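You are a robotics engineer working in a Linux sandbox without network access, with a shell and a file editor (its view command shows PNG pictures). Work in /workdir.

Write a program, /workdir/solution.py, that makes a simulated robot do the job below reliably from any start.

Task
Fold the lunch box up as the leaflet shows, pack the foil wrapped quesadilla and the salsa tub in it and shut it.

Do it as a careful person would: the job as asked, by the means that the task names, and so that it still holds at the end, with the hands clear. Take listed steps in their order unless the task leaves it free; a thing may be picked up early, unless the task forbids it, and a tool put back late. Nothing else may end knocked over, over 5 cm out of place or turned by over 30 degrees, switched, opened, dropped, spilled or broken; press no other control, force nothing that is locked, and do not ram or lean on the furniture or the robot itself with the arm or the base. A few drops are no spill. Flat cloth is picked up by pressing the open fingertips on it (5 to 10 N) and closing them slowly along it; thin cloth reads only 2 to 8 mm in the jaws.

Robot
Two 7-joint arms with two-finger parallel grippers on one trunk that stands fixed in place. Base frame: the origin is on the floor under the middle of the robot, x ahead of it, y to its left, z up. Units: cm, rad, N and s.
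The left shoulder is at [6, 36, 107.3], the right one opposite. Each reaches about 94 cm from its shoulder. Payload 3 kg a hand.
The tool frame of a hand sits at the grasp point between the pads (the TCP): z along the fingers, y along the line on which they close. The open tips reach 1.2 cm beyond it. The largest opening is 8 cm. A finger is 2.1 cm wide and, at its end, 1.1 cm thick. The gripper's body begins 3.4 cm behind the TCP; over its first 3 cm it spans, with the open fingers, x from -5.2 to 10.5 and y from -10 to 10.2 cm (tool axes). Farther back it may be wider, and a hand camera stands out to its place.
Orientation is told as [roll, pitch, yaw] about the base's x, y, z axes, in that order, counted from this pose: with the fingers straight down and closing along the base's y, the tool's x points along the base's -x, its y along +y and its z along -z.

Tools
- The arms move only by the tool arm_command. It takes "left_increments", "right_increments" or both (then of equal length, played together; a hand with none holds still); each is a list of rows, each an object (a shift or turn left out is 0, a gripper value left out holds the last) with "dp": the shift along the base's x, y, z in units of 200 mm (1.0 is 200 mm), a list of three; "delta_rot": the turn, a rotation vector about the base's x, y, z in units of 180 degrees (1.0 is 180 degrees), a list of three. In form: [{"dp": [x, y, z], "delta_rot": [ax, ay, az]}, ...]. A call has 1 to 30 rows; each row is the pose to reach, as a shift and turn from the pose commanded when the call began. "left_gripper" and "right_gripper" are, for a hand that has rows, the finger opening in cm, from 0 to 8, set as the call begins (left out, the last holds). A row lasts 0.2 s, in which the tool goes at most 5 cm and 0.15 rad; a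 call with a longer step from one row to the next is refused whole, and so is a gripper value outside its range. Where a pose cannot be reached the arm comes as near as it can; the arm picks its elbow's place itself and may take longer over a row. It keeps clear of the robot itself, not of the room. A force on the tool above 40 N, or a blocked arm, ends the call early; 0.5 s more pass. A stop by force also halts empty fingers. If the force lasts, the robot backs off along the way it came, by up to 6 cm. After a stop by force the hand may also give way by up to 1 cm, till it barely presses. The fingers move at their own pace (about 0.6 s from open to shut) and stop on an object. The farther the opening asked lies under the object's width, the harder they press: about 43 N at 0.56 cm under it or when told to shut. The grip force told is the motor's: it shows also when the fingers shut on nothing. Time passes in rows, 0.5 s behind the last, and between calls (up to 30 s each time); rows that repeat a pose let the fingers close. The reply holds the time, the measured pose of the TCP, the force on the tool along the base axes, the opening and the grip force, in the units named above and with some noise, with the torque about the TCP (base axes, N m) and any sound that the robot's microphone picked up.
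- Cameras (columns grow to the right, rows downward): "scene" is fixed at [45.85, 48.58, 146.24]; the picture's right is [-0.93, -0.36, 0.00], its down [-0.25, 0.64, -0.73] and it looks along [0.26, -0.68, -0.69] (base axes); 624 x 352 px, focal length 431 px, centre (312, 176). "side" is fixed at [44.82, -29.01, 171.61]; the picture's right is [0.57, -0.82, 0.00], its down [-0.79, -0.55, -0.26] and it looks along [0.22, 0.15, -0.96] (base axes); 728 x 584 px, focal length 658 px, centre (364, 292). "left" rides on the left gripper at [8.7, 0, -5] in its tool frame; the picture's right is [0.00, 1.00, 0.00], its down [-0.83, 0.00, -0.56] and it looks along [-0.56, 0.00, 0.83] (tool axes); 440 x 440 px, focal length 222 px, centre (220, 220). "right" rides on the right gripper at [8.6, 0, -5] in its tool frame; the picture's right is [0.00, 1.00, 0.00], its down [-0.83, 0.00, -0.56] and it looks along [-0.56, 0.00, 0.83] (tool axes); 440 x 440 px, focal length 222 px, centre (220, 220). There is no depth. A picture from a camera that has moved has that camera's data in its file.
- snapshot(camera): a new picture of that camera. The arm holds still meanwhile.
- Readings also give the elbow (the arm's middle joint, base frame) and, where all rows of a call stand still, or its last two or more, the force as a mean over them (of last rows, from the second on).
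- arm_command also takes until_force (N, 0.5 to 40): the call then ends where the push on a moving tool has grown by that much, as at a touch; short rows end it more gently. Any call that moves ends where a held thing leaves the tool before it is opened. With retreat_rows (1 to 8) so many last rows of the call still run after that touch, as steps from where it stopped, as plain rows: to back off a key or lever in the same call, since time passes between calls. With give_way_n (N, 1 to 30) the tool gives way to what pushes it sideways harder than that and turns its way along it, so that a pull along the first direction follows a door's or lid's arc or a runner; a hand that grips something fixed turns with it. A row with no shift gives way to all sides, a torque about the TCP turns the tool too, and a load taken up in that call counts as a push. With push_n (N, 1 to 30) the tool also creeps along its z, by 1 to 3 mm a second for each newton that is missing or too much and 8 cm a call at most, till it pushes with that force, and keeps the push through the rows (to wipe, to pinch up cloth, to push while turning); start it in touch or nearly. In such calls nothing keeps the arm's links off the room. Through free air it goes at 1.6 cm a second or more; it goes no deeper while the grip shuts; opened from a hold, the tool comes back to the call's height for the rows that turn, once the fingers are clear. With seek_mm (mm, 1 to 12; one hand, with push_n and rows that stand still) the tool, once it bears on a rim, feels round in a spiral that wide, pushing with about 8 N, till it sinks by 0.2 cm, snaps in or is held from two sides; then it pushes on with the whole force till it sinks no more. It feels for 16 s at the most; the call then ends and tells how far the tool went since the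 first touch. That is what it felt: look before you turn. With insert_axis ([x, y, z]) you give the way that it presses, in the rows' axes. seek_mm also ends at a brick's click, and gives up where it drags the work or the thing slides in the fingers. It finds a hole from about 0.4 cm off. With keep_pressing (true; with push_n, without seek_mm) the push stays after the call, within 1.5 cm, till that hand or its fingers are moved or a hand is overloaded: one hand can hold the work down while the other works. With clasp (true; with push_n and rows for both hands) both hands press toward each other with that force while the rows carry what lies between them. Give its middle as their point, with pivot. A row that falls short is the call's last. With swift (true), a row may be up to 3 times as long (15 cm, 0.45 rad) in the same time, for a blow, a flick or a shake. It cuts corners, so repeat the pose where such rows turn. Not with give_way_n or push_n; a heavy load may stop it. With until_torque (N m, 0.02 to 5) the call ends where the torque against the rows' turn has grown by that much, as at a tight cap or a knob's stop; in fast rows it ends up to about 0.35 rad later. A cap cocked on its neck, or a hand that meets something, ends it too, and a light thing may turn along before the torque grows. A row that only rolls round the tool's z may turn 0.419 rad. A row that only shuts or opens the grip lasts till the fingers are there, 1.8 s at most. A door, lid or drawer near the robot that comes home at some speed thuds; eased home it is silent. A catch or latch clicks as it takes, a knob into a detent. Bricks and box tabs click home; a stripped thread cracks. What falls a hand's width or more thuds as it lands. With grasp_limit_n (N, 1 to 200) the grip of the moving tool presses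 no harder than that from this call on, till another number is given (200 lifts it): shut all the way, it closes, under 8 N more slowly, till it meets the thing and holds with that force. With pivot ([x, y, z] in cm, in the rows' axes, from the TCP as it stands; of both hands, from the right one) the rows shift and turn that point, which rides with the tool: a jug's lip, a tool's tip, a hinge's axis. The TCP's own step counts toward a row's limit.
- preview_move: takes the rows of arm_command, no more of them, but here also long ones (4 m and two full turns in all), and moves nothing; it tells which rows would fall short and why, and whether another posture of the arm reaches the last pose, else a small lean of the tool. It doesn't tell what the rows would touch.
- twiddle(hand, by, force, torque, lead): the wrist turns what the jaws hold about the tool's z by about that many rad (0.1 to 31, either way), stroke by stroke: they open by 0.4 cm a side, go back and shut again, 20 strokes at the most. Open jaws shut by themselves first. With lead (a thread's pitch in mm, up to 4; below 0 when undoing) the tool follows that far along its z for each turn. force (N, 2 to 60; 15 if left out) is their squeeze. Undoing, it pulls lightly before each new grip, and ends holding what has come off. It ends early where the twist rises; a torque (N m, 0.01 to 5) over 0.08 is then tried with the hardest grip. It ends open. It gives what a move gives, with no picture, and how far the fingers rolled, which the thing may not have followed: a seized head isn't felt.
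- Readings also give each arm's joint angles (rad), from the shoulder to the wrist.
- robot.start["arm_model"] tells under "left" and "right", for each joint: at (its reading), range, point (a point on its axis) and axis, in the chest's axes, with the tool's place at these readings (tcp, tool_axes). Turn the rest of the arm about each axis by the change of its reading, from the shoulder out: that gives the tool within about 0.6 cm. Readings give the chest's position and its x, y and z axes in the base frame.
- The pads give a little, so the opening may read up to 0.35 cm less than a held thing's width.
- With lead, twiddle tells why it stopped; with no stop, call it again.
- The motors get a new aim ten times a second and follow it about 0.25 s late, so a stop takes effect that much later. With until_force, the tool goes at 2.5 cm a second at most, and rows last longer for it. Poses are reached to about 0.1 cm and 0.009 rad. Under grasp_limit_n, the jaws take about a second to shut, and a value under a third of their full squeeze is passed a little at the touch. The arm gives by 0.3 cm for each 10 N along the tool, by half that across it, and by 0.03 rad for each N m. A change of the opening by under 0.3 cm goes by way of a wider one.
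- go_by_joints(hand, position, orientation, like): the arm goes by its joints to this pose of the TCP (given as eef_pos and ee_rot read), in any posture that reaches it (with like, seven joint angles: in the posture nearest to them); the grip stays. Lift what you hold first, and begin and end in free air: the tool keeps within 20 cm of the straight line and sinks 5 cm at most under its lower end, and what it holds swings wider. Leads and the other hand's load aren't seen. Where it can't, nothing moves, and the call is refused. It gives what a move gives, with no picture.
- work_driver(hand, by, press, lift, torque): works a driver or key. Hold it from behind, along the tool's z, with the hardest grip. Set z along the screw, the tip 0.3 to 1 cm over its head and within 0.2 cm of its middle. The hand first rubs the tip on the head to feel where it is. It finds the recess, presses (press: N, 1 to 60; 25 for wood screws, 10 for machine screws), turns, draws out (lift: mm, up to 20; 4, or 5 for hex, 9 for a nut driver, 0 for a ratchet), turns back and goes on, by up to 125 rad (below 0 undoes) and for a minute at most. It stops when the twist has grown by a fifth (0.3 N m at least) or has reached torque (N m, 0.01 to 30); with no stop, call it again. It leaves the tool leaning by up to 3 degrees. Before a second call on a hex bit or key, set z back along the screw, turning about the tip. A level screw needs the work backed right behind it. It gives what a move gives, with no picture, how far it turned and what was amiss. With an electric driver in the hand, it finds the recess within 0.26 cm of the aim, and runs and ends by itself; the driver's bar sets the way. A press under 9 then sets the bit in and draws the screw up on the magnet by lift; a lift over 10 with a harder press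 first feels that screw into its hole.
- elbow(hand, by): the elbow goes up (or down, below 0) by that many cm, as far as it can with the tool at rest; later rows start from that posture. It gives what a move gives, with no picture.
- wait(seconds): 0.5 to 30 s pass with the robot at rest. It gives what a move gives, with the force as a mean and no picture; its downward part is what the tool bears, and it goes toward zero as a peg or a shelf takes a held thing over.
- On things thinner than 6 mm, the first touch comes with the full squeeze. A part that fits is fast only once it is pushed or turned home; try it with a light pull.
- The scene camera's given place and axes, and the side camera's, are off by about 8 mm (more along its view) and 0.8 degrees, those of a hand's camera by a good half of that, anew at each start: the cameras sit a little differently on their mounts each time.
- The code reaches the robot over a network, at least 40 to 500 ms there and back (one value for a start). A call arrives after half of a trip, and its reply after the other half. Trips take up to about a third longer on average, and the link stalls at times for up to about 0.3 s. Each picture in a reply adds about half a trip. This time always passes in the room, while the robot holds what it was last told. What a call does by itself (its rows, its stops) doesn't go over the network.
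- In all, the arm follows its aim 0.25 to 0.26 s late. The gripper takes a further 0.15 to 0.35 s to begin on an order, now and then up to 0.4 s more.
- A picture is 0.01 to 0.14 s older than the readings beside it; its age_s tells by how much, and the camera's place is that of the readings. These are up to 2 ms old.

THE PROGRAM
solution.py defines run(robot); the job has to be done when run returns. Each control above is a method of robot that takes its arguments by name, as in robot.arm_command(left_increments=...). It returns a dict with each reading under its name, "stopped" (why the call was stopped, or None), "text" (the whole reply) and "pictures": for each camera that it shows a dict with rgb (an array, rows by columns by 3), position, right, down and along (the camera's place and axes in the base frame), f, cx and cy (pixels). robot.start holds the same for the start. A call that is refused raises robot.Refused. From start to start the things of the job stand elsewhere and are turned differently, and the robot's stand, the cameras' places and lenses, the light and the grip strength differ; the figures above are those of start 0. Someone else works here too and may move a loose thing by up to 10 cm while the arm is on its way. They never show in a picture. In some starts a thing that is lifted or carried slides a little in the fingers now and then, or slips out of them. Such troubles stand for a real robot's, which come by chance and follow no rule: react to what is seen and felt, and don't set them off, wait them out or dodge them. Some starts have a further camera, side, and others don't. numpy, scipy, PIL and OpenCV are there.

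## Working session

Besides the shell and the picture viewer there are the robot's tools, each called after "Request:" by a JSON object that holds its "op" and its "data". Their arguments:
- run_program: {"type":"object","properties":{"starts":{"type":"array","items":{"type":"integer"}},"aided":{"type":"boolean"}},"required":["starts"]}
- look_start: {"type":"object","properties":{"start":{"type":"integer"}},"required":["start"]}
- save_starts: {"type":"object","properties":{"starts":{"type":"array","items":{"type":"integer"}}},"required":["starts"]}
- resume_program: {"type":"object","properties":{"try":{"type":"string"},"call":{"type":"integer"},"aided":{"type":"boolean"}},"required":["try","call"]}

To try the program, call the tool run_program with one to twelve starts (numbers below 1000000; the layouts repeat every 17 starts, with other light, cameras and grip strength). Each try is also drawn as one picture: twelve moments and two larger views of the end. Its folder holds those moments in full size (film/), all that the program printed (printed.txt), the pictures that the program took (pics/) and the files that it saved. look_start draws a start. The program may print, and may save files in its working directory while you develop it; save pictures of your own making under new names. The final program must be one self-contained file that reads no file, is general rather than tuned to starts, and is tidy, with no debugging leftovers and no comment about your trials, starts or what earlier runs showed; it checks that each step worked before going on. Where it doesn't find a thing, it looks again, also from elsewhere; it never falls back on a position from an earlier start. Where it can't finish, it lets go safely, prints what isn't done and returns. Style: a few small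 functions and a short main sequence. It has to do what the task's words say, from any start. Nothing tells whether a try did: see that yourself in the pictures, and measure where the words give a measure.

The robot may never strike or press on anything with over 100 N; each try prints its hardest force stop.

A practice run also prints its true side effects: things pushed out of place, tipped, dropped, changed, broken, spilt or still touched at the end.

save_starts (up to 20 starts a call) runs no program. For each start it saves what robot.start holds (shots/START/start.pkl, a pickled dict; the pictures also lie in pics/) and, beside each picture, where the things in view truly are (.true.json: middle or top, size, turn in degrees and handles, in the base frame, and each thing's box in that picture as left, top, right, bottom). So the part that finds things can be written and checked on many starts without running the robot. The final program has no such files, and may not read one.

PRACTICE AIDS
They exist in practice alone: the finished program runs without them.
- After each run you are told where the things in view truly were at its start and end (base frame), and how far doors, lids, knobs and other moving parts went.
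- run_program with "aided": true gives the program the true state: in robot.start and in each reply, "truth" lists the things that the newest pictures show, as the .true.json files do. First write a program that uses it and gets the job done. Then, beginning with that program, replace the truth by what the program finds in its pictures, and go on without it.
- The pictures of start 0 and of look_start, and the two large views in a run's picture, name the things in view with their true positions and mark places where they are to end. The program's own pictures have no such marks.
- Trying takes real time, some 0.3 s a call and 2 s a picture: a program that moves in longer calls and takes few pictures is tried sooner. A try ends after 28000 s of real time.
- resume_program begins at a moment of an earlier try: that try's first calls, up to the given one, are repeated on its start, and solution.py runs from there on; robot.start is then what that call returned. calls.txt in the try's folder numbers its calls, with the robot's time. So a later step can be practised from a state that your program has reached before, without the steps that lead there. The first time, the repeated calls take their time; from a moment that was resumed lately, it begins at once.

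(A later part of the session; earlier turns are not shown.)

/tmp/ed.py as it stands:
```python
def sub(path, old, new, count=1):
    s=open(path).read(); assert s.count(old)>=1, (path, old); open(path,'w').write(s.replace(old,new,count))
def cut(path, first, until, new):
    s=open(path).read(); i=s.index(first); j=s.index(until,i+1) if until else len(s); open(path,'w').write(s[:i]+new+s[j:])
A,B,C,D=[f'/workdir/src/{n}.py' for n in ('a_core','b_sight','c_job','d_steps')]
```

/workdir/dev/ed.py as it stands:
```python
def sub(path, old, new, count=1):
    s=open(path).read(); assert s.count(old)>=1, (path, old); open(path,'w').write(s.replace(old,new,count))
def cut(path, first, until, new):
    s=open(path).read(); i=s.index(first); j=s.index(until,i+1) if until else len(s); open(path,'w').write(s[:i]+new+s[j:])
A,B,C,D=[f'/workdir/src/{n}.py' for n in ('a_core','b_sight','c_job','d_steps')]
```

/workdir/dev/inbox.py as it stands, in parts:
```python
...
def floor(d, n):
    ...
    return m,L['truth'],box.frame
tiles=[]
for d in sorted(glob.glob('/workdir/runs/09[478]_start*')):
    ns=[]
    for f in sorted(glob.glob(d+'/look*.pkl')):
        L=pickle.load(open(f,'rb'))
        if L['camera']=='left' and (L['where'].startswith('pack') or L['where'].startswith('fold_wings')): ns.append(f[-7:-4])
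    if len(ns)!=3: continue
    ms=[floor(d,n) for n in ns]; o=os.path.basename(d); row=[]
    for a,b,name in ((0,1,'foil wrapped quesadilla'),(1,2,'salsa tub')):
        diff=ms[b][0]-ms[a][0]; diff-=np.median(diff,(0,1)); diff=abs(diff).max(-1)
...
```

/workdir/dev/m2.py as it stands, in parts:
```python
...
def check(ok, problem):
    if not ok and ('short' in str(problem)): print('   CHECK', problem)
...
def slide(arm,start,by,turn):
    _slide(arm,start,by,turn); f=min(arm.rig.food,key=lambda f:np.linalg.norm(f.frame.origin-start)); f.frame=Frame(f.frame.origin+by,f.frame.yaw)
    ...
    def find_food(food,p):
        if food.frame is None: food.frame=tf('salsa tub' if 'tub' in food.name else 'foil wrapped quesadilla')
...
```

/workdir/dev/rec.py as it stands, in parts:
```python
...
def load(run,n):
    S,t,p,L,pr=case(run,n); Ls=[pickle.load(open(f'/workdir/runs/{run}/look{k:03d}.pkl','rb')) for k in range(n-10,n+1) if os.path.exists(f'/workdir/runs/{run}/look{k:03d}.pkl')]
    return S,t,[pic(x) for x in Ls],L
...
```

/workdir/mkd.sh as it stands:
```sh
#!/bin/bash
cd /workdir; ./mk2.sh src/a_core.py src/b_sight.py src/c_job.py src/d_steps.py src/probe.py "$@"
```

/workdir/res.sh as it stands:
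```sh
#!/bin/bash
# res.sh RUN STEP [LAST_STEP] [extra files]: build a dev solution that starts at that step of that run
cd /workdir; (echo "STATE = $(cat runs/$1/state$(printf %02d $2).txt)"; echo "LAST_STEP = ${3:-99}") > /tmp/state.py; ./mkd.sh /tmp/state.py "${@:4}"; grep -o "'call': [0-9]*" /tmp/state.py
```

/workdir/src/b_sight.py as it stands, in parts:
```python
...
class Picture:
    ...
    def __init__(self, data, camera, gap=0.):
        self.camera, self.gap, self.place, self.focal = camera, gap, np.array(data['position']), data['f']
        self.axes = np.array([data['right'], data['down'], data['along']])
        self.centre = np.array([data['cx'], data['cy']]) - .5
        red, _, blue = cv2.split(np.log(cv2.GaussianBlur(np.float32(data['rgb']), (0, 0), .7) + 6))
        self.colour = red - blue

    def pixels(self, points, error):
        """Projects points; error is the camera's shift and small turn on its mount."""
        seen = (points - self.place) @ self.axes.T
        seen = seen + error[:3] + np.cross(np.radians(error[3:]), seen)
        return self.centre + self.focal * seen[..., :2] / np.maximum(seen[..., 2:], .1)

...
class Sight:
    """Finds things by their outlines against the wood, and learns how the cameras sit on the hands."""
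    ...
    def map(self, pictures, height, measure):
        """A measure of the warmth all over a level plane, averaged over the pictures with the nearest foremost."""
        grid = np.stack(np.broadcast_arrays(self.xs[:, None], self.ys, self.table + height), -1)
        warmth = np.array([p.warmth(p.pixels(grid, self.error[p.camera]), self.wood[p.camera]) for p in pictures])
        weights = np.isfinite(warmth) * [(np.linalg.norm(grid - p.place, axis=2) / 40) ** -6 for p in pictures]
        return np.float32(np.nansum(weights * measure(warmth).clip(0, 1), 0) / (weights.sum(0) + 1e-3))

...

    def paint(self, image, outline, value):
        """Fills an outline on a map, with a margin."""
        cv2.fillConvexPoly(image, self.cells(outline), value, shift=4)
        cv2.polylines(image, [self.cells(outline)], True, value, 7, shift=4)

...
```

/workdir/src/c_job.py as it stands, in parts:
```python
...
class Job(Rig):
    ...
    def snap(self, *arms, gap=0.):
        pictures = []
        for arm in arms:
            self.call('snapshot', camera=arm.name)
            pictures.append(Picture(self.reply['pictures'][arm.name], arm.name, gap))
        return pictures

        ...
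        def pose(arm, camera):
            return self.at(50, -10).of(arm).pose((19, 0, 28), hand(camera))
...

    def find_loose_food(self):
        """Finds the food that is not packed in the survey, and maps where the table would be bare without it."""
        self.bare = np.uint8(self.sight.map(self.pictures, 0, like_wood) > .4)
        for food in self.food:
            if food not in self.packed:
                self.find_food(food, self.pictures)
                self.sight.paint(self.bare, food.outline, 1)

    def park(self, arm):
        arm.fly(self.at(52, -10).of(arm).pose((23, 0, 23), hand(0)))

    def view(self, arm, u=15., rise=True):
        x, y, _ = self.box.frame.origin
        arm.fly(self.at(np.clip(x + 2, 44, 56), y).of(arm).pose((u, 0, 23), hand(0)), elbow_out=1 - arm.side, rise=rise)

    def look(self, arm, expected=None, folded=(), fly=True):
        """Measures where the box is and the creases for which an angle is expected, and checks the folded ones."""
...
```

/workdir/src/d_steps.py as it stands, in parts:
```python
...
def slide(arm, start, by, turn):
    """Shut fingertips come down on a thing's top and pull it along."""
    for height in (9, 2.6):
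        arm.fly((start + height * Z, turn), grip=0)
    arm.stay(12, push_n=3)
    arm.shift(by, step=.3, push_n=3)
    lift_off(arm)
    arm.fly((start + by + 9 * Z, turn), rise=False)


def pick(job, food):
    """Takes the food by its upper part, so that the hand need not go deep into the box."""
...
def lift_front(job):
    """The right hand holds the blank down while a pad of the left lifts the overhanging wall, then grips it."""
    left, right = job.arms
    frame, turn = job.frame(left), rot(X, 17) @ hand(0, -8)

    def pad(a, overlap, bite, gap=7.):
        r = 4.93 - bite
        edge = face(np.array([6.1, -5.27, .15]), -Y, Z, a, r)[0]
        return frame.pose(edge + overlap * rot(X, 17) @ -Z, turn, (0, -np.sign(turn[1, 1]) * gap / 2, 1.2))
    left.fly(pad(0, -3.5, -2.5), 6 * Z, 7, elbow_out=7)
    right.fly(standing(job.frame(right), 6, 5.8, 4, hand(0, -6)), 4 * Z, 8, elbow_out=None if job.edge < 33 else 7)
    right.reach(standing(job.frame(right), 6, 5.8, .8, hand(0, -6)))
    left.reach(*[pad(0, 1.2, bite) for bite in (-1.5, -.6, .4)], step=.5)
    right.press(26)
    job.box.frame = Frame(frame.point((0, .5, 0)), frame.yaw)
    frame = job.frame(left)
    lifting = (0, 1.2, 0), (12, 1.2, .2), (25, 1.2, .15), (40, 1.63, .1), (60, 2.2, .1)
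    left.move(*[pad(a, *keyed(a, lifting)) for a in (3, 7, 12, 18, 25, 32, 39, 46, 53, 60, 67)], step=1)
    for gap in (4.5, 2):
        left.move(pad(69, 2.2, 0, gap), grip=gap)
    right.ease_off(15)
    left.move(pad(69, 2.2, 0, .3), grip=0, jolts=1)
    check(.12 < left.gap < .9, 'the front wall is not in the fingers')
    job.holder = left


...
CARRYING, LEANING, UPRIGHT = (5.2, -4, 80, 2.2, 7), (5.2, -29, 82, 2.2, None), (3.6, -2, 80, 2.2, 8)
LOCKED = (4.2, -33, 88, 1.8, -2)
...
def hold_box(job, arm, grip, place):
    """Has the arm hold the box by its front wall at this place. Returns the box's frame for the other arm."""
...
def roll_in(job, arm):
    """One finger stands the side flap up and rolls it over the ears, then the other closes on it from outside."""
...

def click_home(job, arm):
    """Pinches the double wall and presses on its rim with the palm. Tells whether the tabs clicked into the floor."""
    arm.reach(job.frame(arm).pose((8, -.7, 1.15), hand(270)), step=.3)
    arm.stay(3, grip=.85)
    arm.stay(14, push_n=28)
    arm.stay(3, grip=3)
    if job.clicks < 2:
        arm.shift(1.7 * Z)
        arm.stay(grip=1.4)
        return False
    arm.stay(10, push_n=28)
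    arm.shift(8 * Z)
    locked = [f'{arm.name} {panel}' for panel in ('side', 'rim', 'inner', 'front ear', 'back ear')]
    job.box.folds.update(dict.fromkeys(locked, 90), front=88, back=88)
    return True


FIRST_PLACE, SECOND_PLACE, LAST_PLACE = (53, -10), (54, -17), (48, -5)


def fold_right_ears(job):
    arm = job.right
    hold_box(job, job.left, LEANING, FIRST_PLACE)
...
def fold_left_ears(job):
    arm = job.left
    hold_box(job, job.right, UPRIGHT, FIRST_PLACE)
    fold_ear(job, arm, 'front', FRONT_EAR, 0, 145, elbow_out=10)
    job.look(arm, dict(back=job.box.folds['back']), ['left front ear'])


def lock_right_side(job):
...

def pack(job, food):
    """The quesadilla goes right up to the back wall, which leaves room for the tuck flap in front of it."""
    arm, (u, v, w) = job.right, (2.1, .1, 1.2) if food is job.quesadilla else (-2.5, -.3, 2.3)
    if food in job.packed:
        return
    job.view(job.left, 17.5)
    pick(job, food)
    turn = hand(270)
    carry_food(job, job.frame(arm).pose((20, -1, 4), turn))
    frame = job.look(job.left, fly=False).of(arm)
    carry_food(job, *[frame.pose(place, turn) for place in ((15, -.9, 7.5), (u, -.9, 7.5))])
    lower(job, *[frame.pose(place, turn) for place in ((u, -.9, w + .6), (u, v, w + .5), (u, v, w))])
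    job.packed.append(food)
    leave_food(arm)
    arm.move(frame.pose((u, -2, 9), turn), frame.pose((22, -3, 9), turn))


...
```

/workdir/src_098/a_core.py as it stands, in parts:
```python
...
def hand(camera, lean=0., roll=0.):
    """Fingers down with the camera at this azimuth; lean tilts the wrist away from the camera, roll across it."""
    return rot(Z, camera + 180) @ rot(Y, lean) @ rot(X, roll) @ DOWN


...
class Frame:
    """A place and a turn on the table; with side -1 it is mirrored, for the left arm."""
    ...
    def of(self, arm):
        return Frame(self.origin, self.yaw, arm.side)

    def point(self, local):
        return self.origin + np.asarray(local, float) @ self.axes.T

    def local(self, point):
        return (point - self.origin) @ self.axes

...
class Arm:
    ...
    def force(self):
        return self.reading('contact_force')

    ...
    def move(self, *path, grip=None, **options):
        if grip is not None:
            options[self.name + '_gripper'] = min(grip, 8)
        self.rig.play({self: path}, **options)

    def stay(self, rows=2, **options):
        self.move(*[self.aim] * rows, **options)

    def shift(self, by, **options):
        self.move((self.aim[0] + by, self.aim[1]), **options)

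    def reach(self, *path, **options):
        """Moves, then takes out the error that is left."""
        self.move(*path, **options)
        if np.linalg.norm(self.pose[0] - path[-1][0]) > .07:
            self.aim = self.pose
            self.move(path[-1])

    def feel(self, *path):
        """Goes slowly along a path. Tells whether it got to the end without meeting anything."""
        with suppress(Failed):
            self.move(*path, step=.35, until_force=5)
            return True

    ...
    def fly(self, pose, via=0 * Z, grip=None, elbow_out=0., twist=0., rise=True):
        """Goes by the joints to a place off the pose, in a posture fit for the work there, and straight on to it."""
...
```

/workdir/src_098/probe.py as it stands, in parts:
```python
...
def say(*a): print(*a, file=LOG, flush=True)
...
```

View /tmp/v2.png

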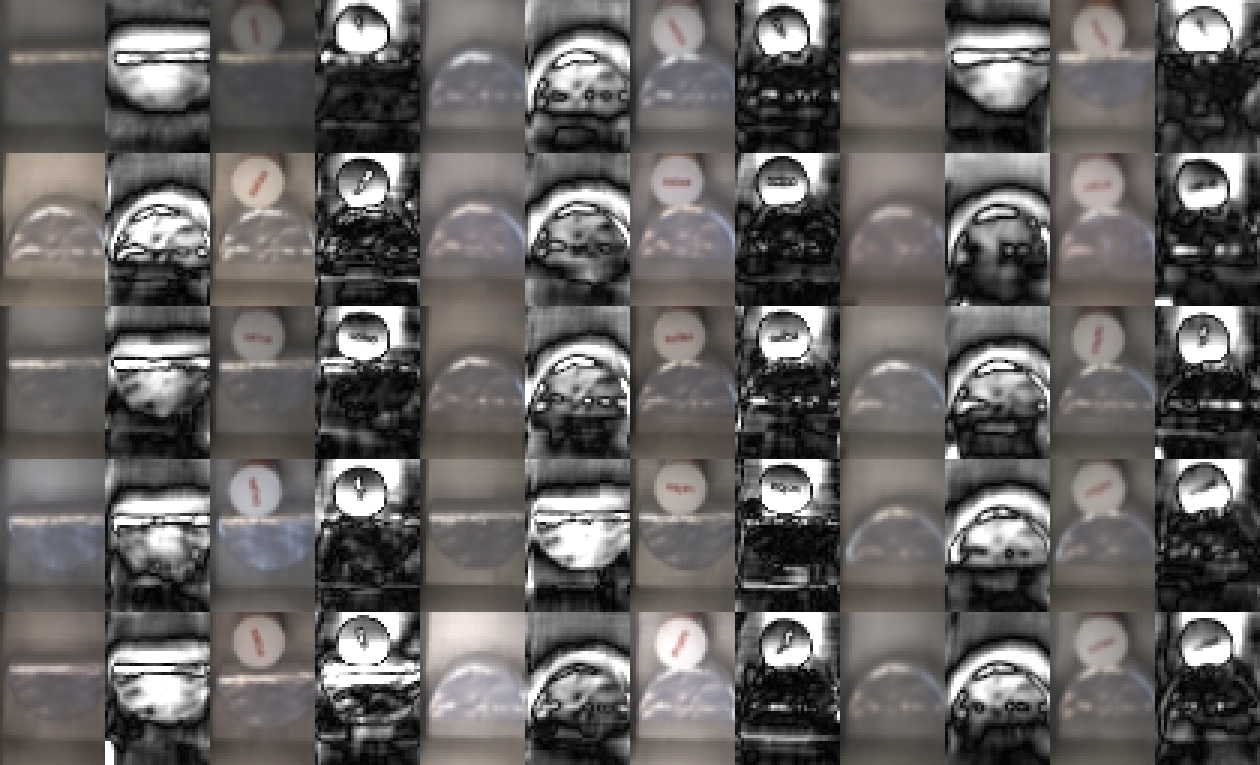

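```bash
cd /workdir; python3 - <<'EOF'
s=open('dev/inbox.py').read()
head=s[:s.index('tiles=[]')]
exec(head)
data=[]
for d in sorted(glob.glob('/workdir/runs/09[478]_start*')):
    ns=[]
    for f in sorted(glob.glob(d+'/look*.pkl')):
        L=pickle.load(open(f,'rb'))
        if L['camera']=='left' and (L['where'].startswith('pack') or L['where'].startswith('fold_wings')): ns.append(f[-7:-4])
    if len(ns)!=3: continue
    ms=[floor(d,n) for n in ns]
    data.append([(ms[b][0]-ms[a][0], ms[b][2].local(np.array(ms[2][1][name]['centre']))) for a,b,name in ((0,1,'foil wrapped quesadilla'),(1,2,'salsa tub'))])
pickle.dump(data,open('/tmp/inbox.pkl','wb'))
def rb(d): c=d[...,0]-d[...,2]; return abs(c-np.median(c))
def blue(d): c=d[...,2]-d[...,0]; return np.maximum(c-np.median(c),0)
def chroma(d): c=d-d.mean(-1,keepdims=True); return np.linalg.norm(c-np.median(c,(0,1)),axis=-1)
def grain(d): l=d.mean(-1); return abs(l-cv2.GaussianBlur(l,(0,0),2))
def both(d): return chroma(d)+.5*grain(d)
for f in (rb,blue,chroma,grain,both):
  for cap in (.1,1):
    for k in (0,1):
        R=[]
        for run in data:
            diff,t=run[k]; soft=cv2.GaussianBlur(np.minimum(f(diff),cap),(0,0),5,borderType=cv2.BORDER_CONSTANT)
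            w=np.maximum(soft-.6*soft.max(),0); c=(w.sum(1)@U/w.sum(),w.sum(0)@V/w.sum())
            R.append((c[0]-t[0],c[1]-t[1],soft.max(),soft[abs(U-t[0])>5].max()))
        R=np.array(R); print(f.__name__,cap,'QT'[k],'u %.1f..%.1f med %.1f  v %.1f..%.1f  peak min %.3f far med %.3f max %.3f'%(R[:,0].min(),R[:,0].max(),np.median(R[:,0]),R[:,1].min(),R[:,1].max(),R[:,2].min(),np.median(R[:,3]),R[:,3].max()))
EOF
```

```text
rb 0.1 Q u -1.9..0.8 med 0.1  v 0.1..2.4  peak min 0.021 far med 0.011 max 0.023
rb 0.1 T u -0.3..3.5 med 0.2  v -0.1..1.0  peak min 0.026 far med 0.016 max 0.042
rb 1 Q u -1.9..0.8 med 0.0  v 0.3..2.5  peak min 0.021 far med 0.012 max 0.023
rb 1 T u -1.2..2.7 med -0.4  v -0.0..1.0  peak min 0.030 far med 0.016 max 0.042
blue 0.1 Q u -0.5..0.7 med 0.2  v 0.2..2.8  peak min 0.017 far med 0.003 max 0.006
blue 0.1 T u 0.5..8.5 med 3.6  v -3.1..1.9  peak min 0.011 far med 0.014 max 0.042
blue 1 Q u -0.6..0.8 med 0.2  v 0.5..2.8  peak min 0.017 far med 0.003 max 0.006
blue 1 T u 0.5..8.5 med 3.6  v -3.1..1.9  peak min 0.011 far med 0.014 max 0.042
chroma 0.1 Q u -1.4..0.7 med 0.1  v 0.3..2.4  peak min 0.018 far med 0.009 max 0.016
chroma 0.1 T u -0.5..3.1 med 0.1  v -0.0..1.0  peak min 0.022 far med 0.013 max 0.031
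chroma 1 Q u -1.4..0.7 med 0.1  v 0.3..2.4  peak min 0.018 far med 0.009 max 0.016
chroma 1 T u -1.1..2.4 med -0.3  v -0.0..0.9  peak min 0.024 far med 0.013 max 0.031
grain 0.1 Q u -2.6..-0.3 med -1.3  v -1.5..-0.5  peak min 0.055 far med 0.019 max 0.033
grain 0.1 T u 0.4..2.4 med 0.8  v -0.0..0.5  peak min 0.065 far med 0.031 max 0.062
grain 1 Q u -2.6..-0.6 med -1.6  v -1.8..-0.5  peak min 0.067 far med 0.022 max 0.051
grain 1 T u 0.0..2.8 med 0.5  v -0.2..1.0  peak min 0.085 far med 0.032 max 0.110
both 0.1 Q u -1.9..-0.1 med -0.5  v -1.0..0.4  peak min 0.051 far med 0.018 max 0.031
both 0.1 T u 0.2..2.5 med 0.7  v -0.0..0.7  peak min 0.059 far med 0.029 max 0.061
both 1 Q u -1.9..-0.1 med -0.7  v -1.1..1.0  peak min 0.052 far med 0.019 max 0.035
both 1 T u -0.5..2.7 med 0.2  v -0.2..0.8  peak min 0.065 far med 0.030 max 0.080
```

```bash
cd /workdir; python3 - <<'EOF'
s=open('dev/inbox.py').read()
exec(s[:s.index('tiles=[]')])
data=[]
for d in sorted(glob.glob('/workdir/runs/09[2478]_start*')):
    ns=[]
    for f in sorted(glob.glob(d+'/look*.pkl')):
        L=pickle.load(open(f,'rb'))
        if L['camera']=='left' and (L['where'].startswith('pack') or L['where'].startswith('fold_wings')): ns.append(f[-7:-4])
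    if len(ns)!=3: continue
    try: ms=[floor(d,n) for n in ns]
    except Exception as e: continue
    data.append(([m[0] for m in ms],[ms[b][2].local(np.array(ms[2][1][name]['centre'])) for b,name in ((1,'foil wrapped quesadilla'),(2,'salsa tub'))]))
pickle.dump(data,open('/tmp/inbox.pkl','wb')); print(len(data))
def blue(d): c=d[...,2]-d[...,0]; return np.maximum(c-np.median(c),0)
def red(d): c=d[...,0]-d[...,1]-.5*(d[...,1]-d[...,2]); return np.maximum(c-np.median(c),0)
def red2(d): c=d[...,0]-d[...,1]; return np.maximum(c-np.median(c),0)
def grain(d): l=d.mean(-1); return abs(l-cv2.GaussianBlur(l,(0,0),1.5))
def both(d): return blue(d)+.5*np.minimum(grain(d),.06)
for f,k,sig in ((blue,0,5),(grain,0,5),(both,0,5),(red,1,2),(red2,1,2),(red,1,3)):
        R=[]
        for maps,ts in data:
            t=ts[k]; soft,neg=[cv2.GaussianBlur(f(m),(0,0),sig,borderType=cv2.BORDER_CONSTANT) for m in (maps[k+1],maps[k])]
            w=np.maximum(soft-.6*soft.max(),0); c=(w.sum(1)@U/w.sum(),w.sum(0)@V/w.sum())
            R.append((c[0]-t[0],c[1]-t[1],soft.max(),neg.max()))
        R=np.array(R); print(f.__name__,sig,'QT'[k],'u %.1f..%.1f med %.1f  v %.1f..%.1f  peak min %.3f med %.3f | neg med %.3f max %.3f'%(R[:,0].min(),R[:,0].max(),np.median(R[:,0]),R[:,1].min(),R[:,1].max(),R[:,2].min(),np.median(R[:,2]),np.median(R[:,3]),R[:,3].max()))
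EOF
```

```text
33
blue 5 Q u -0.6..0.4 med 0.1  v 0.5..2.8  peak min 0.026 med 0.068 | neg med 0.008 max 0.016
grain 5 Q u -2.6..1.3 med -1.3  v -3.6..-0.6  peak min 0.053 med 0.077 | neg med 0.044 max 0.067
both 5 Q u -0.8..0.2 med -0.2  v 0.1..2.5  peak min 0.039 med 0.086 | neg med 0.014 max 0.023
red 2 T u -1.9..0.5 med -0.7  v -0.2..0.8  peak min 0.057 med 0.082 | neg med 0.021 max 0.058
red2 2 T u -1.9..0.5 med -1.0  v -0.2..1.1  peak min 0.058 med 0.083 | neg med 0.023 max 0.069
red 3 T u -1.8..0.5 med -0.7  v -0.2..0.7  peak min 0.036 med 0.050 | neg med 0.018 max 0.039
```

```bash
cd /workdir; python3 - <<'EOF'
exec(open('/workdir/dev/ed.py').read())
sub(B,"""        red, _, blue = cv2.split(np.log(cv2.GaussianBlur(np.float32(data['rgb']), (0, 0), .7) + 6))
        self.colour = red - blue
""","""        self.logs = np.log(cv2.GaussianBlur(np.float32(data['rgb']), (0, 0), .7) + 6)
        self.colour = self.logs[..., 0] - self.logs[..., 2]
""")
sub(B,"""    def paint(self, image, outline, value):""","""    def spot(self, picture, frame, tint, first):
        \"\"\"The place on the box's floor, from u = first on, where a tint stands out from the card, or None.\"\"\"
        places = frame.point(np.moveaxis(np.mgrid[first:7.6:.25, -4.25:4.3:.25, 1.8:2], 0, -1)[:, :, 0])
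        x, y = np.float32(np.moveaxis(picture.pixels(places, self.error[picture.camera]), -1, 0))
        shade = cv2.remap(picture.logs, x, y, cv2.INTER_LINEAR) @ tint
        shade = cv2.GaussianBlur(np.maximum(shade - np.median(shade), 0), (0, 0), 4, borderType=cv2.BORDER_CONSTANT)
        weights = np.maximum(shade - .6 * shade.max(), 0)
        return np.average(places.reshape(-1, 3), 0, weights.ravel()) if shade.max() > .02 else None

    def paint(self, image, outline, value):""")
cut(C,"    def find_loose_food(self):","    def park(self, arm):",'''    def find_in_box(self, food):
        """Tells whether the food lies in the open box: the foil shows blue there, and the tub's label red."""
        tint, first = ((-1, 0, 1), -4.5) if food is self.quesadilla else ((1, -1.5, .5), .8)
        self.view(self.left, 17.5)
        frame = self.look(self.left, fly=False).of(self.right)
        place = self.sight.spot(*self.snap(self.left), frame, tint, first)
        if place is not None:
            food.frame = Frame((*place[:2], self.sight.table), 0)
        return place is not None

    def find_loose_food(self):
        """Finds the food that is not packed, and maps where the table would be bare without it."""
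        self.bare = np.uint8(self.sight.map(self.pictures, 0, like_wood) > .4)
        loose = [food for food in self.food if food not in self.packed]
        for food in loose:
            if not (food is loose[0] and self.box.folds['left inner'] and self.find_in_box(food)):
                self.find_food(food, self.pictures)
                self.sight.paint(self.bare, food.outline, 1)

''')
sub(D,"""    for height in (9, 2.6):
        arm.fly((start + height * Z, turn), grip=0)
    arm.stay(12, push_n=3)
""","""    for height in (9, 5):
        arm.fly((start + height * Z, turn), grip=0)
    arm.stay(22, push_n=3)
    check(arm.pose[0][2] > start[2] + .4, 'the food is not under the fingertips')
""")
cut(D,"def click_home(job, arm):","FIRST_PLACE, SECOND_PLACE",'''def click_home(job, arm):
    """Pinches the double wall and presses on its rim with the palm. Tells whether the tabs clicked into the floor."""
    def press_rim(rows):
        with suppress(Failed):
            arm.stay(rows, push_n=28)
    arm.reach(job.frame(arm).pose((8, -.7, 1.15), hand(270)), step=.3)
    arm.stay(3, grip=.85)
    press_rim(14)
    if job.clicks >= 2:
        locked = [f'{arm.name} {panel}' for panel in ('side', 'rim', 'inner', 'front ear', 'back ear')]
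        job.box.folds.update(dict.fromkeys(locked, 90), front=88, back=88)
    arm.stay(3, grip=3)
    if job.clicks < 2:
        arm.shift(1.7 * Z)
        arm.stay(grip=1.4)
        return False
    press_rim(10)
    arm.shift(8 * Z)
    return True


''')
sub(D,"""    left, right = job.arms
    frame = hold_box(job, right, UPRIGHT, FIRST_PLACE)
""","""    left, right = job.arms
    if job.box.folds['right inner']:
        return
    frame = hold_box(job, right, UPRIGHT, FIRST_PLACE)
""")
sub(D,"""    arm = job.left
    hold_box(job, job.right, LOCKED, SECOND_PLACE)
    roll_in(job, arm)
""","""    arm = job.left
    if job.box.folds['left inner']:
        return
    hold_box(job, job.right, LOCKED, SECOND_PLACE)
    roll_in(job, arm)
""")
cut(D,"def pack(job, food):","    turn = hand(270)\n    carry_food",'''def slide_fallen(job, food, goal):
    """Food that has fallen beside the box is slid to where it can be taken; within the box, to its place."""
    arm = job.right
    for tries in range(4):
        frame = job.frame(arm)
        u, v, _ = frame.local(food.frame.origin)
        if 8 < u < 21:
            slide(arm, frame.point((u, v, food.height)), frame.axes @ (24 - u, 0, 0), hand(180))
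            job.find_food(food, job.snap(arm))
        elif u <= 8 and tries and (abs(u - goal) < 1.2 or tries == 3):
            job.packed.append(food)
            return
        elif u <= 8:
            slide(arm, frame.point((u, min(v, -.3), food.height + .3)), frame.axes @ (goal - u, 1, 0), hand(180))
            job.park(arm)
            check(job.find_in_box(food), f'the {food.name} is not in the box')


def pack(job, food):
    """The quesadilla goes right up to the back wall, which leaves room for the tuck flap in front of it."""
    arm, (u, v, w) = job.right, (-2.1, .1, 1.2) if food is job.quesadilla else (2.5, -.3, 2.3)
    job.view(job.left, 17.5)
    if food not in job.packed:
        slide_fallen(job, food, 1.15 * u)
    if food in job.packed:
        return
    pick(job, food)
''')
EOF
cat > src/x3.py <<'EOF'
DROPS = [12.5, 4.5, 11.5, 5.]
_carry0 = carry_food
def carry_food(job, *path):
    if len(path) == 2 and STEP[0] >= 12 and DROPS and job.frame(job.right).local(path[1][0])[0] < 5:
        u = DROPS.pop(0)
        if u is not None:
            job.right.move(path[0], job.frame(job.right).pose((u, -.9, 7.5), hand(270)), step=3)
            job.right.stay(4, grip=6); job.right.stay(4, grip=0)
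    _carry0(job, *path)
_spot0 = Sight.spot
def _spot(self, picture, frame, tint, first):
    r = _spot0(self, picture, frame, tint, first); say('   SPOT', tint, None if r is None else frame.local(r)); return r
Sight.spot = _spot
EOF
./mkd.sh && python3 dev/m2.py 0 12 13 | tail -5; ./res.sh 098_start82 12 99 src/x3.py
```

```text
0 12 pack 20 calls 27 s
    0 lower:3<pack:13 r bbox/LID=0.1;
    0 leave_food:2<pack:15 r bbox/LID=0.1;
0 13 pack 20 calls 26 s
right end -53 total 381 548
'call': 375
```

Request:
{"op": "resume_program", "data": {"try": "098_start82", "call": 375, "aided": true}}

```text
start 82: the program ran to its end; ended at 912 s after 142 calls; force stops 3, the hardest at 40 N; side effects: none; picture: runs/099_start82/film.png
truly, at the start (base frame, cm): lunch box middle [46.8, -7.0, 74.1], turned -74.0 degrees; foil wrapped quesadilla middle [40.9, -37.6, 74.8], turned -6.0 degrees; lunch box inside top [47.2, -6.9, 74.3], turned -74.0 degrees; salsa tub middle [51.3, -33.1, 75.0], turned -116.0 degrees; lunch box left back ear middle [51.3, 5.0, 74.1], turned to 0.0 degrees (shut 90.0, open 0.0); lunch box left outer wall middle [43.8, 3.5, 74.1], turned to -0.0 degrees (shut 90.0, open 0.0); lunch box left wall top middle [43.0, 6.3, 74.1], turned to 0.0 degrees (shut 90.0, open 0.0); lunch box left inner wall middle [42.2, 9.0, 74.1], turned to 0.0 degrees (shut 90.0, open 0.0); lunch box back wall middle [54.3, -4.8, 74.1], turned to -0.0 degrees (shut 90.0, open 0.0); lunch box left lid wing middle [59.3, 6.0, 74.1], turned to 0.0 degrees (shut 90.0, open 0.0); lunch box left front ear middle [36.6, 0.8, 74.1], turned to -0.0 degrees (shut 90.0, open 0.0); lunch box lid middle [61.7, -2.7, 74.1], turned to -0.0 degrees (shut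 90.0, open 0.0); lunch box front wall middle [39.4, -9.1, 74.1], turned to 0.0 degrees (shut 90.0, open 0.0); red lid middle [50.6, 21.2, 75.2], turned 90.0 degrees; green lid middle [41.8, 21.2, 75.2], turned 90.0 degrees; lunch box right back ear middle [57.0, -14.7, 74.1], turned to 0.0 degrees (shut 90.0, open 0.0)
truly, at the end (base frame, cm): lunch box middle [48.2, -5.0, 74.1], turned -89.0 degrees; foil wrapped quesadilla middle [48.3, -17.6, 74.8], turned 0.0 degrees; lunch box inside top [48.6, -5.0, 74.3], turned -89.0 degrees; salsa tub middle [41.6, -43.0, 75.0], turned -116.0 degrees; lunch box right lid wing middle [54.2, -13.9, 84.4], turned to 0.3 degrees (shut 90.0, open 0.0); lunch box tuck flap middle [54.4, -4.9, 91.6], turned to 0.9 degrees (shut 90.0, open 0.0); lunch box left lid wing middle [53.9, 4.1, 84.4], turned to -0.7 degrees (shut 90.0, open 0.0); lunch box right wall top middle [48.3, -13.0, 79.3], turned to 90.3 degrees (shut 90.0, open 0.0); lunch box right outer wall middle [48.3, -13.3, 76.7], turned to 89.4 degrees (shut 90.0, open 0.0); lunch box right inner wall middle [48.3, -12.6, 76.7], turned to 88.9 degrees (shut 90.0, open 0.0); lunch box right back ear middle [51.4, -12.9, 76.7], turned to 89.4 degrees (shut 90.0, open 0.0); lunch box right front ear middle [45.2, -13.0, 76.7], turned to 89.4 degrees (shut 90.0, open 0.0); lunch box lid middle [54.0, -4.9, 84.3], turned to -0.0 degrees (shut 90.0, open 0.0); lunch box left wall top middle [48.1, 3.0, 79.2], turned to 92.2 degrees (shut 90.0, open 0.0); lunch box left outer wall middle [48.0, 3.4, 76.7], turned to 89.4 degrees (shut 90.0, open 0.0); lunch box left back ear middle [51.2, 3.1, 76.7], turned to 89.4 degrees (shut 90.0, open 0.0)
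truly, parts that move: lunch box left back ear turns from 90 (shut) to 0 (open) degrees: 0 at the start, -2.9 to 159.4 on the way, 89.4 at the end; lunch box left outer wall turns from 90 (shut) to 0 (open) degrees: -0 at the start, -0.2 to 90.5 on the way, 89.4 at the end; lunch box left wall top turns from 90 (shut) to 0 (open) degrees: 0 at the start, -0.2 to 99.1 on the way, 92.2 at the end; lunch box left inner wall turns from 90 (shut) to 0 (open) degrees: 0 at the start, 0 to 108.7 on the way, 87 at the end; lunch box back wall turns from 90 (shut) to 0 (open) degrees: -0 at the start, -0 to 137.5 on the way, 86.6 at the end; lunch box left lid wing turns from 90 (shut) to 0 (open) degrees: 0 at the start, -0.7 to 2.4 on the way, -0.7 at the end; lunch box left front ear turns from 90 (shut) to 0 (open) degrees: -0 at the start, -0.2 to 169.1 on the way, 89.4 at the end; lunch box lid turns from 90 (shut) to 0 (open) degrees: -0 at the start, -0.7 to 13.1 on the way, -0 at the end
Stopped: stopped in row 8 (right hand): the force on the tool passed its limit at 40 N (the readings are from after the stop); the commanded pose is now the measured one. Not done: pack, pack, fold wings, shut lid
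```

```bash
cd /workdir; sed -E 's/\?//g; s/the commanded pose.*\|/|/; s/\| (BW|FW).*@/@/; s/ T\[[^]]*\]-?[0-9]*//' runs/099_start82/log.txt | grep -vE "survey|clear_hands" | head -42 | cut -c1-200; grep -n "push_n" runs/099_start82/calls.txt | tail -2 | cut -c1-300
```

```text
== 12 pack t 658.7
[376] pack:3 l[8.5 -5.8 24.1] F[0.4 -0.1 -0.8] g2.47 r[15.2 1.9 24.2] F[-0.7 -0.1 -0.5] g2.46 @48.1,-4.9,-90 Q[52.8, -43.0, 74.8]0
[377] pack:3 l[17.5 2.1 24.2] F[-0.7 -0.7 -0.3] g2.47 @48.1,-4.9,-90 Q[52.8, -43.0, 74.8]0
[378] pick:13 r[15.2 1.9 24.2] F[-0.8 0.1 -0.1] g7.41 @48.1,-4.9,-90 Q[52.8, -43.0, 74.8]0
[379] pick:13 r[38.2 4.0 14.0] F[0.1 -0.7 0.3] g7.41 @48.1,-4.9,-90 Q[52.8, -43.0, 74.8]0
[380] pick:13 r[38.1 4.1 11.0] F[-0.6 0.5 -0.3] g7.41 @48.1,-4.9,-90 Q[52.8, -43.0, 74.8]0
[381] pick:14 @48.1,-4.9,-90 Q[52.8, -43.0, 74.8]0
   FIT pick:14 quesadilla q=0.85 err [ 0.02 -0.03 -0.02] -1.1 prior [0.  0.2]
[382] pick:22 r[38.0 4.1 11.0] F[-0.4 -0.2 0.6] g7.41 @48.1,-4.9,-90 Q[52.8, -43.0, 74.8]0
[383] pick:25 r[38.1 4.0 4.0] F[-0.4 0.1 0.0] g7.41 @48.1,-4.9,-90 Q[52.8, -43.0, 74.8]0
[384] pick:26 r[38.1 4.0 1.9] F[-0.2 -0.4 0.0] g7.41 @48.1,-4.9,-90 Q[52.8, -43.0, 74.8]0
[385] still_there:1 @48.1,-4.9,-90 Q[52.8, -43.0, 74.8]0
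[386] pick:27 r[38.1 4.0 1.9] F[0.3 0.3 0.4] g4.47 @48.1,-4.9,-90 Q[52.8, -43.0, 74.9]-1
[387] pick:30 r[38.2 4.0 4.9] F[0.1 -0.1 -0.8] g4.47 @48.1,-4.9,-90 Q[52.9, -43.1, 77.8]-1
[388] pack:10 r[19.9 -1.1 5.2] F[-0.2 1.3 0.6] g4.47 @48.1,-4.9,-90 Q[47.8, -24.8, 78.2]-1
[389] pack:11 @48.1,-4.9,-90 Q[47.8, -24.8, 78.2]-1
   FIT pack:11 lunch box q=0.89 err [-0.01  0.11 -0.02] 0.4 prior [0.02 0.13]
[390] pack:12 r[12.4 -0.6 8.8] F[0.2 -0.8 -0.7] g4.47 @48.1,-4.9,-90 Q[48.3, -17.3, 81.8]0
[391] pack:12 r[12.4 -0.6 8.8] F[0.2 -0.1 -0.1] g5.96 @48.1,-4.9,-90 Q[48.3, -17.3, 74.8]0
[392] pack:12 r[12.4 -0.6 8.8] F[1.3 0.1 0.0] g0.03 @48.1,-4.9,-90 Q[48.3, -17.3, 74.8]0
[393] pack:12 r[14.9 -0.6 8.8] F[-1.0 -0.3 -0.1] g0.03 @48.1,-4.9,-90 Q[48.3, -17.3, 74.8]0
   FAILED check:2 the quesadilla slipped out
   FIT recover lunch box True [-0.09  0.04 -0.02] 0 front 88/87 back 87/87 lid 1/-0 left side 89/89 right side 89/89
[421] recover:7 l[17.6 2.1 24.2] F[0.5 0.0 0.1] g7.92 @48.1,-4.9,-90 Q[48.3, -17.3, 74.8]0
[422] recover:7 @48.1,-4.9,-90 Q[48.3, -17.3, 74.8]0
   FIT recover:7 lunch box q=0.90 err [-0.06  0.09 -0.02] 0.6 prior [-0.09  0.04]
[423] recover:7 @48.1,-4.9,-90 Q[48.3, -17.3, 74.8]0
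   SPOT (-1, 0, 1) None
   FIT recover:7 quesadilla q=0.70 err [-0.07  0.07 -0.02] -0.6 prior [0.1 0.1]
   FIT recover:7 quesadilla q=0.05 err [ 33.68 -30.3   -0.02] 20.4 prior [ 34.5 -29.9]
   FIT recover:7 quesadilla q=0.00 err [46.1  -1.9  -0.02] 120.0 prior [46.1 -1.9]
   FIT recover:7 quesadilla q=0.00 err [ 42.5  -27.1   -0.02] 20.0 prior [ 42.5 -27.1]
   FIT recover:7 salsa tub q=0.95 err [-0.02 -0.12 -0.02] 115.9 prior [-0.18 -0.09]
[424] pack:3 @48.1,-4.9,-90 Q[48.3, -17.3, 74.8]0
[425] slide:3 r[24.1 1.8 29.2] F[0.7 -0.2 -0.7] g0.00 @48.1,-4.9,-90 Q[48.3, -17.3, 74.8]0
[426] slide:3 r[12.3 0.1 10.6] F[0.2 -0.6 0.1] g0.00 @48.1,-4.9,-90 Q[48.3, -17.3, 74.8]0
[427] slide:3 r[12.3 0.1 6.6] F[-0.1 -0.7 0.3] g0.00 @48.1,-4.9,-90 Q[48.3, -17.3, 74.8]0
[428] slide:4 r[12.3 0.2 4.2] F[-0.1 0.1 1.0] g0.00 @48.1,-4.9,-90 Q[48.3, -17.3, 74.8]0
[429] slide:6 r[20.3 0.2 1.2] F[-0.3 0.9 0.7] g0.00 @48.1,-4.9,-90 Q[48.3, -17.3, 74.8]0
   STOP stopped in row 29 (right hand): the force on the tool passed its limit at 40 N (the readings are from after the stop); the command | 
   FAILED check:2 stopped in row 29 (right hand): the force on the tool passed its limit at 40 N (the readings are from after the stop); the commanded pose is now the measured one
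   FIT recover lunch box True [-0.07  0.09 -0.02] 0 front 89/87 back 87/87 lid 1/-0 left side 90/89 right side 89/89
```

```bash
cd /workdir; python3 - <<'EOF'
exec(open('/workdir/dev/ed.py').read())
sub(D,"""    arm.stay(22, push_n=3)
    check(arm.pose[0][2] > start[2] + .4, 'the food is not under the fingertips')
""","""    arm.feel((start + 1.5 * Z, turn))
    arm.stay(10, push_n=3)
    check(arm.force[2] > 1 and arm.pose[0][2] > start[2] + .4, 'the food is not under the fingertips')
""")
EOF
./res.sh 098_start82 12 99 src/x3.py
```

```text
'call': 375
```

Request:
{"op": "resume_program", "data": {"try": "098_start82", "call": 375, "aided": true}}

```text
start 82: the program ran to its end; ended at 1036 s after 194 calls; force stops 1, the hardest at 45 N; side effects: none; picture: runs/100_start82/film.png
truly, at the start (base frame, cm): lunch box middle [46.8, -7.0, 74.1], turned -74.0 degrees; foil wrapped quesadilla middle [40.9, -37.6, 74.8], turned -6.0 degrees; lunch box inside top [47.2, -6.9, 74.3], turned -74.0 degrees; salsa tub middle [51.3, -33.1, 75.0], turned -116.0 degrees; lunch box left back ear middle [51.3, 5.0, 74.1], turned to 0.0 degrees (shut 90.0, open 0.0); lunch box left outer wall middle [43.8, 3.5, 74.1], turned to -0.0 degrees (shut 90.0, open 0.0); lunch box left wall top middle [43.0, 6.3, 74.1], turned to 0.0 degrees (shut 90.0, open 0.0); lunch box left inner wall middle [42.2, 9.0, 74.1], turned to 0.0 degrees (shut 90.0, open 0.0); lunch box back wall middle [54.3, -4.8, 74.1], turned to -0.0 degrees (shut 90.0, open 0.0); lunch box left lid wing middle [59.3, 6.0, 74.1], turned to 0.0 degrees (shut 90.0, open 0.0); lunch box left front ear middle [36.6, 0.8, 74.1], turned to -0.0 degrees (shut 90.0, open 0.0); lunch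 box lid middle [61.7, -2.7, 74.1], turned to -0.0 degrees (shut 90.0, open 0.0); lunch box front wall middle [39.4, -9.1, 74.1], turned to 0.0 degrees (shut 90.0, open 0.0); red lid middle [50.6, 21.2, 75.2], turned 90.0 degrees; green lid middle [41.8, 21.2, 75.2], turned 90.0 degrees; lunch box right back ear middle [57.0, -14.7, 74.1], turned to 0.0 degrees (shut 90.0, open 0.0)
truly, at the end (base frame, cm): lunch box middle [49.3, 2.4, 74.1], turned -91.0 degrees; foil wrapped quesadilla middle [50.0, 2.1, 75.1], turned -2.0 degrees; lunch box inside top [49.7, 2.4, 74.3], turned -91.0 degrees; salsa tub middle [41.6, -43.0, 75.0], turned -116.0 degrees; lunch box tuck flap middle [56.9, 2.3, 91.2], turned to -26.2 degrees (shut 90.0, open 0.0); lunch box right lid wing middle [55.3, -6.7, 84.4], turned to -1.3 degrees (shut 90.0, open 0.0); lunch box lid middle [55.3, 2.3, 84.3], turned to -1.5 degrees (shut 90.0, open 0.0); lunch box right wall top middle [49.2, -5.6, 79.3], turned to 90.3 degrees (shut 90.0, open 0.0); lunch box left lid wing middle [55.5, 11.4, 84.4], turned to -0.6 degrees (shut 90.0, open 0.0); lunch box right outer wall middle [49.2, -5.9, 76.7], turned to 89.4 degrees (shut 90.0, open 0.0); lunch box right inner wall middle [49.2, -5.2, 76.7], turned to 88.9 degrees (shut 90.0, open 0.0); lunch box right back ear middle [52.4, -5.6, 76.7], turned to 89.4 degrees (shut 90.0, open 0.0); lunch box right front ear middle [46.1, -5.6, 76.7], turned to 89.4 degrees (shut 90.0, open 0.0); lunch box back wall middle [54.7, 2.4, 76.7], turned to 86.5 degrees (shut 90.0, open 0.0); lunch box front wall middle [43.9, 2.5, 76.7], turned to 86.6 degrees (shut 90.0, open 0.0); lunch box left wall top middle [49.4, 10.4, 79.2], turned to 92.2 degrees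 (shut 90.0, open 0.0)
truly, parts that move: lunch box left back ear turns from 90 (shut) to 0 (open) degrees: 0 at the start, 0 to 89.4 on the way, 89.4 at the end; lunch box left outer wall turns from 90 (shut) to 0 (open) degrees: -0 at the start, -0 to 89.4 on the way, 89.4 at the end; lunch box left wall top turns from 90 (shut) to 0 (open) degrees: 0 at the start, 0 to 92.2 on the way, 92.2 at the end; lunch box left inner wall turns from 90 (shut) to 0 (open) degrees: 0 at the start, 0 to 87 on the way, 87 at the end; lunch box back wall turns from 90 (shut) to 0 (open) degrees: -0 at the start, -0 to 86.6 on the way, 86.5 at the end; lunch box left lid wing turns from 90 (shut) to 0 (open) degrees: 0 at the start, -0.7 to 0 on the way, -0.6 at the end; lunch box left front ear turns from 90 (shut) to 0 (open) degrees: -0 at the start, -0 to 89.4 on the way, 89.4 at the end; lunch box lid turns from 90 (shut) to 0 (open) degrees: -0 at the start, -2.4 to -0 on the way, -1.5 at the end
Stopped: stopped in row 3 (left hand): the force on the tool passed its limit at 45 N (the readings are from after the stop) (hand on the other arm); the commanded pose is now the measured one. Not done: pack, pack, fold wings, shut lid
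```

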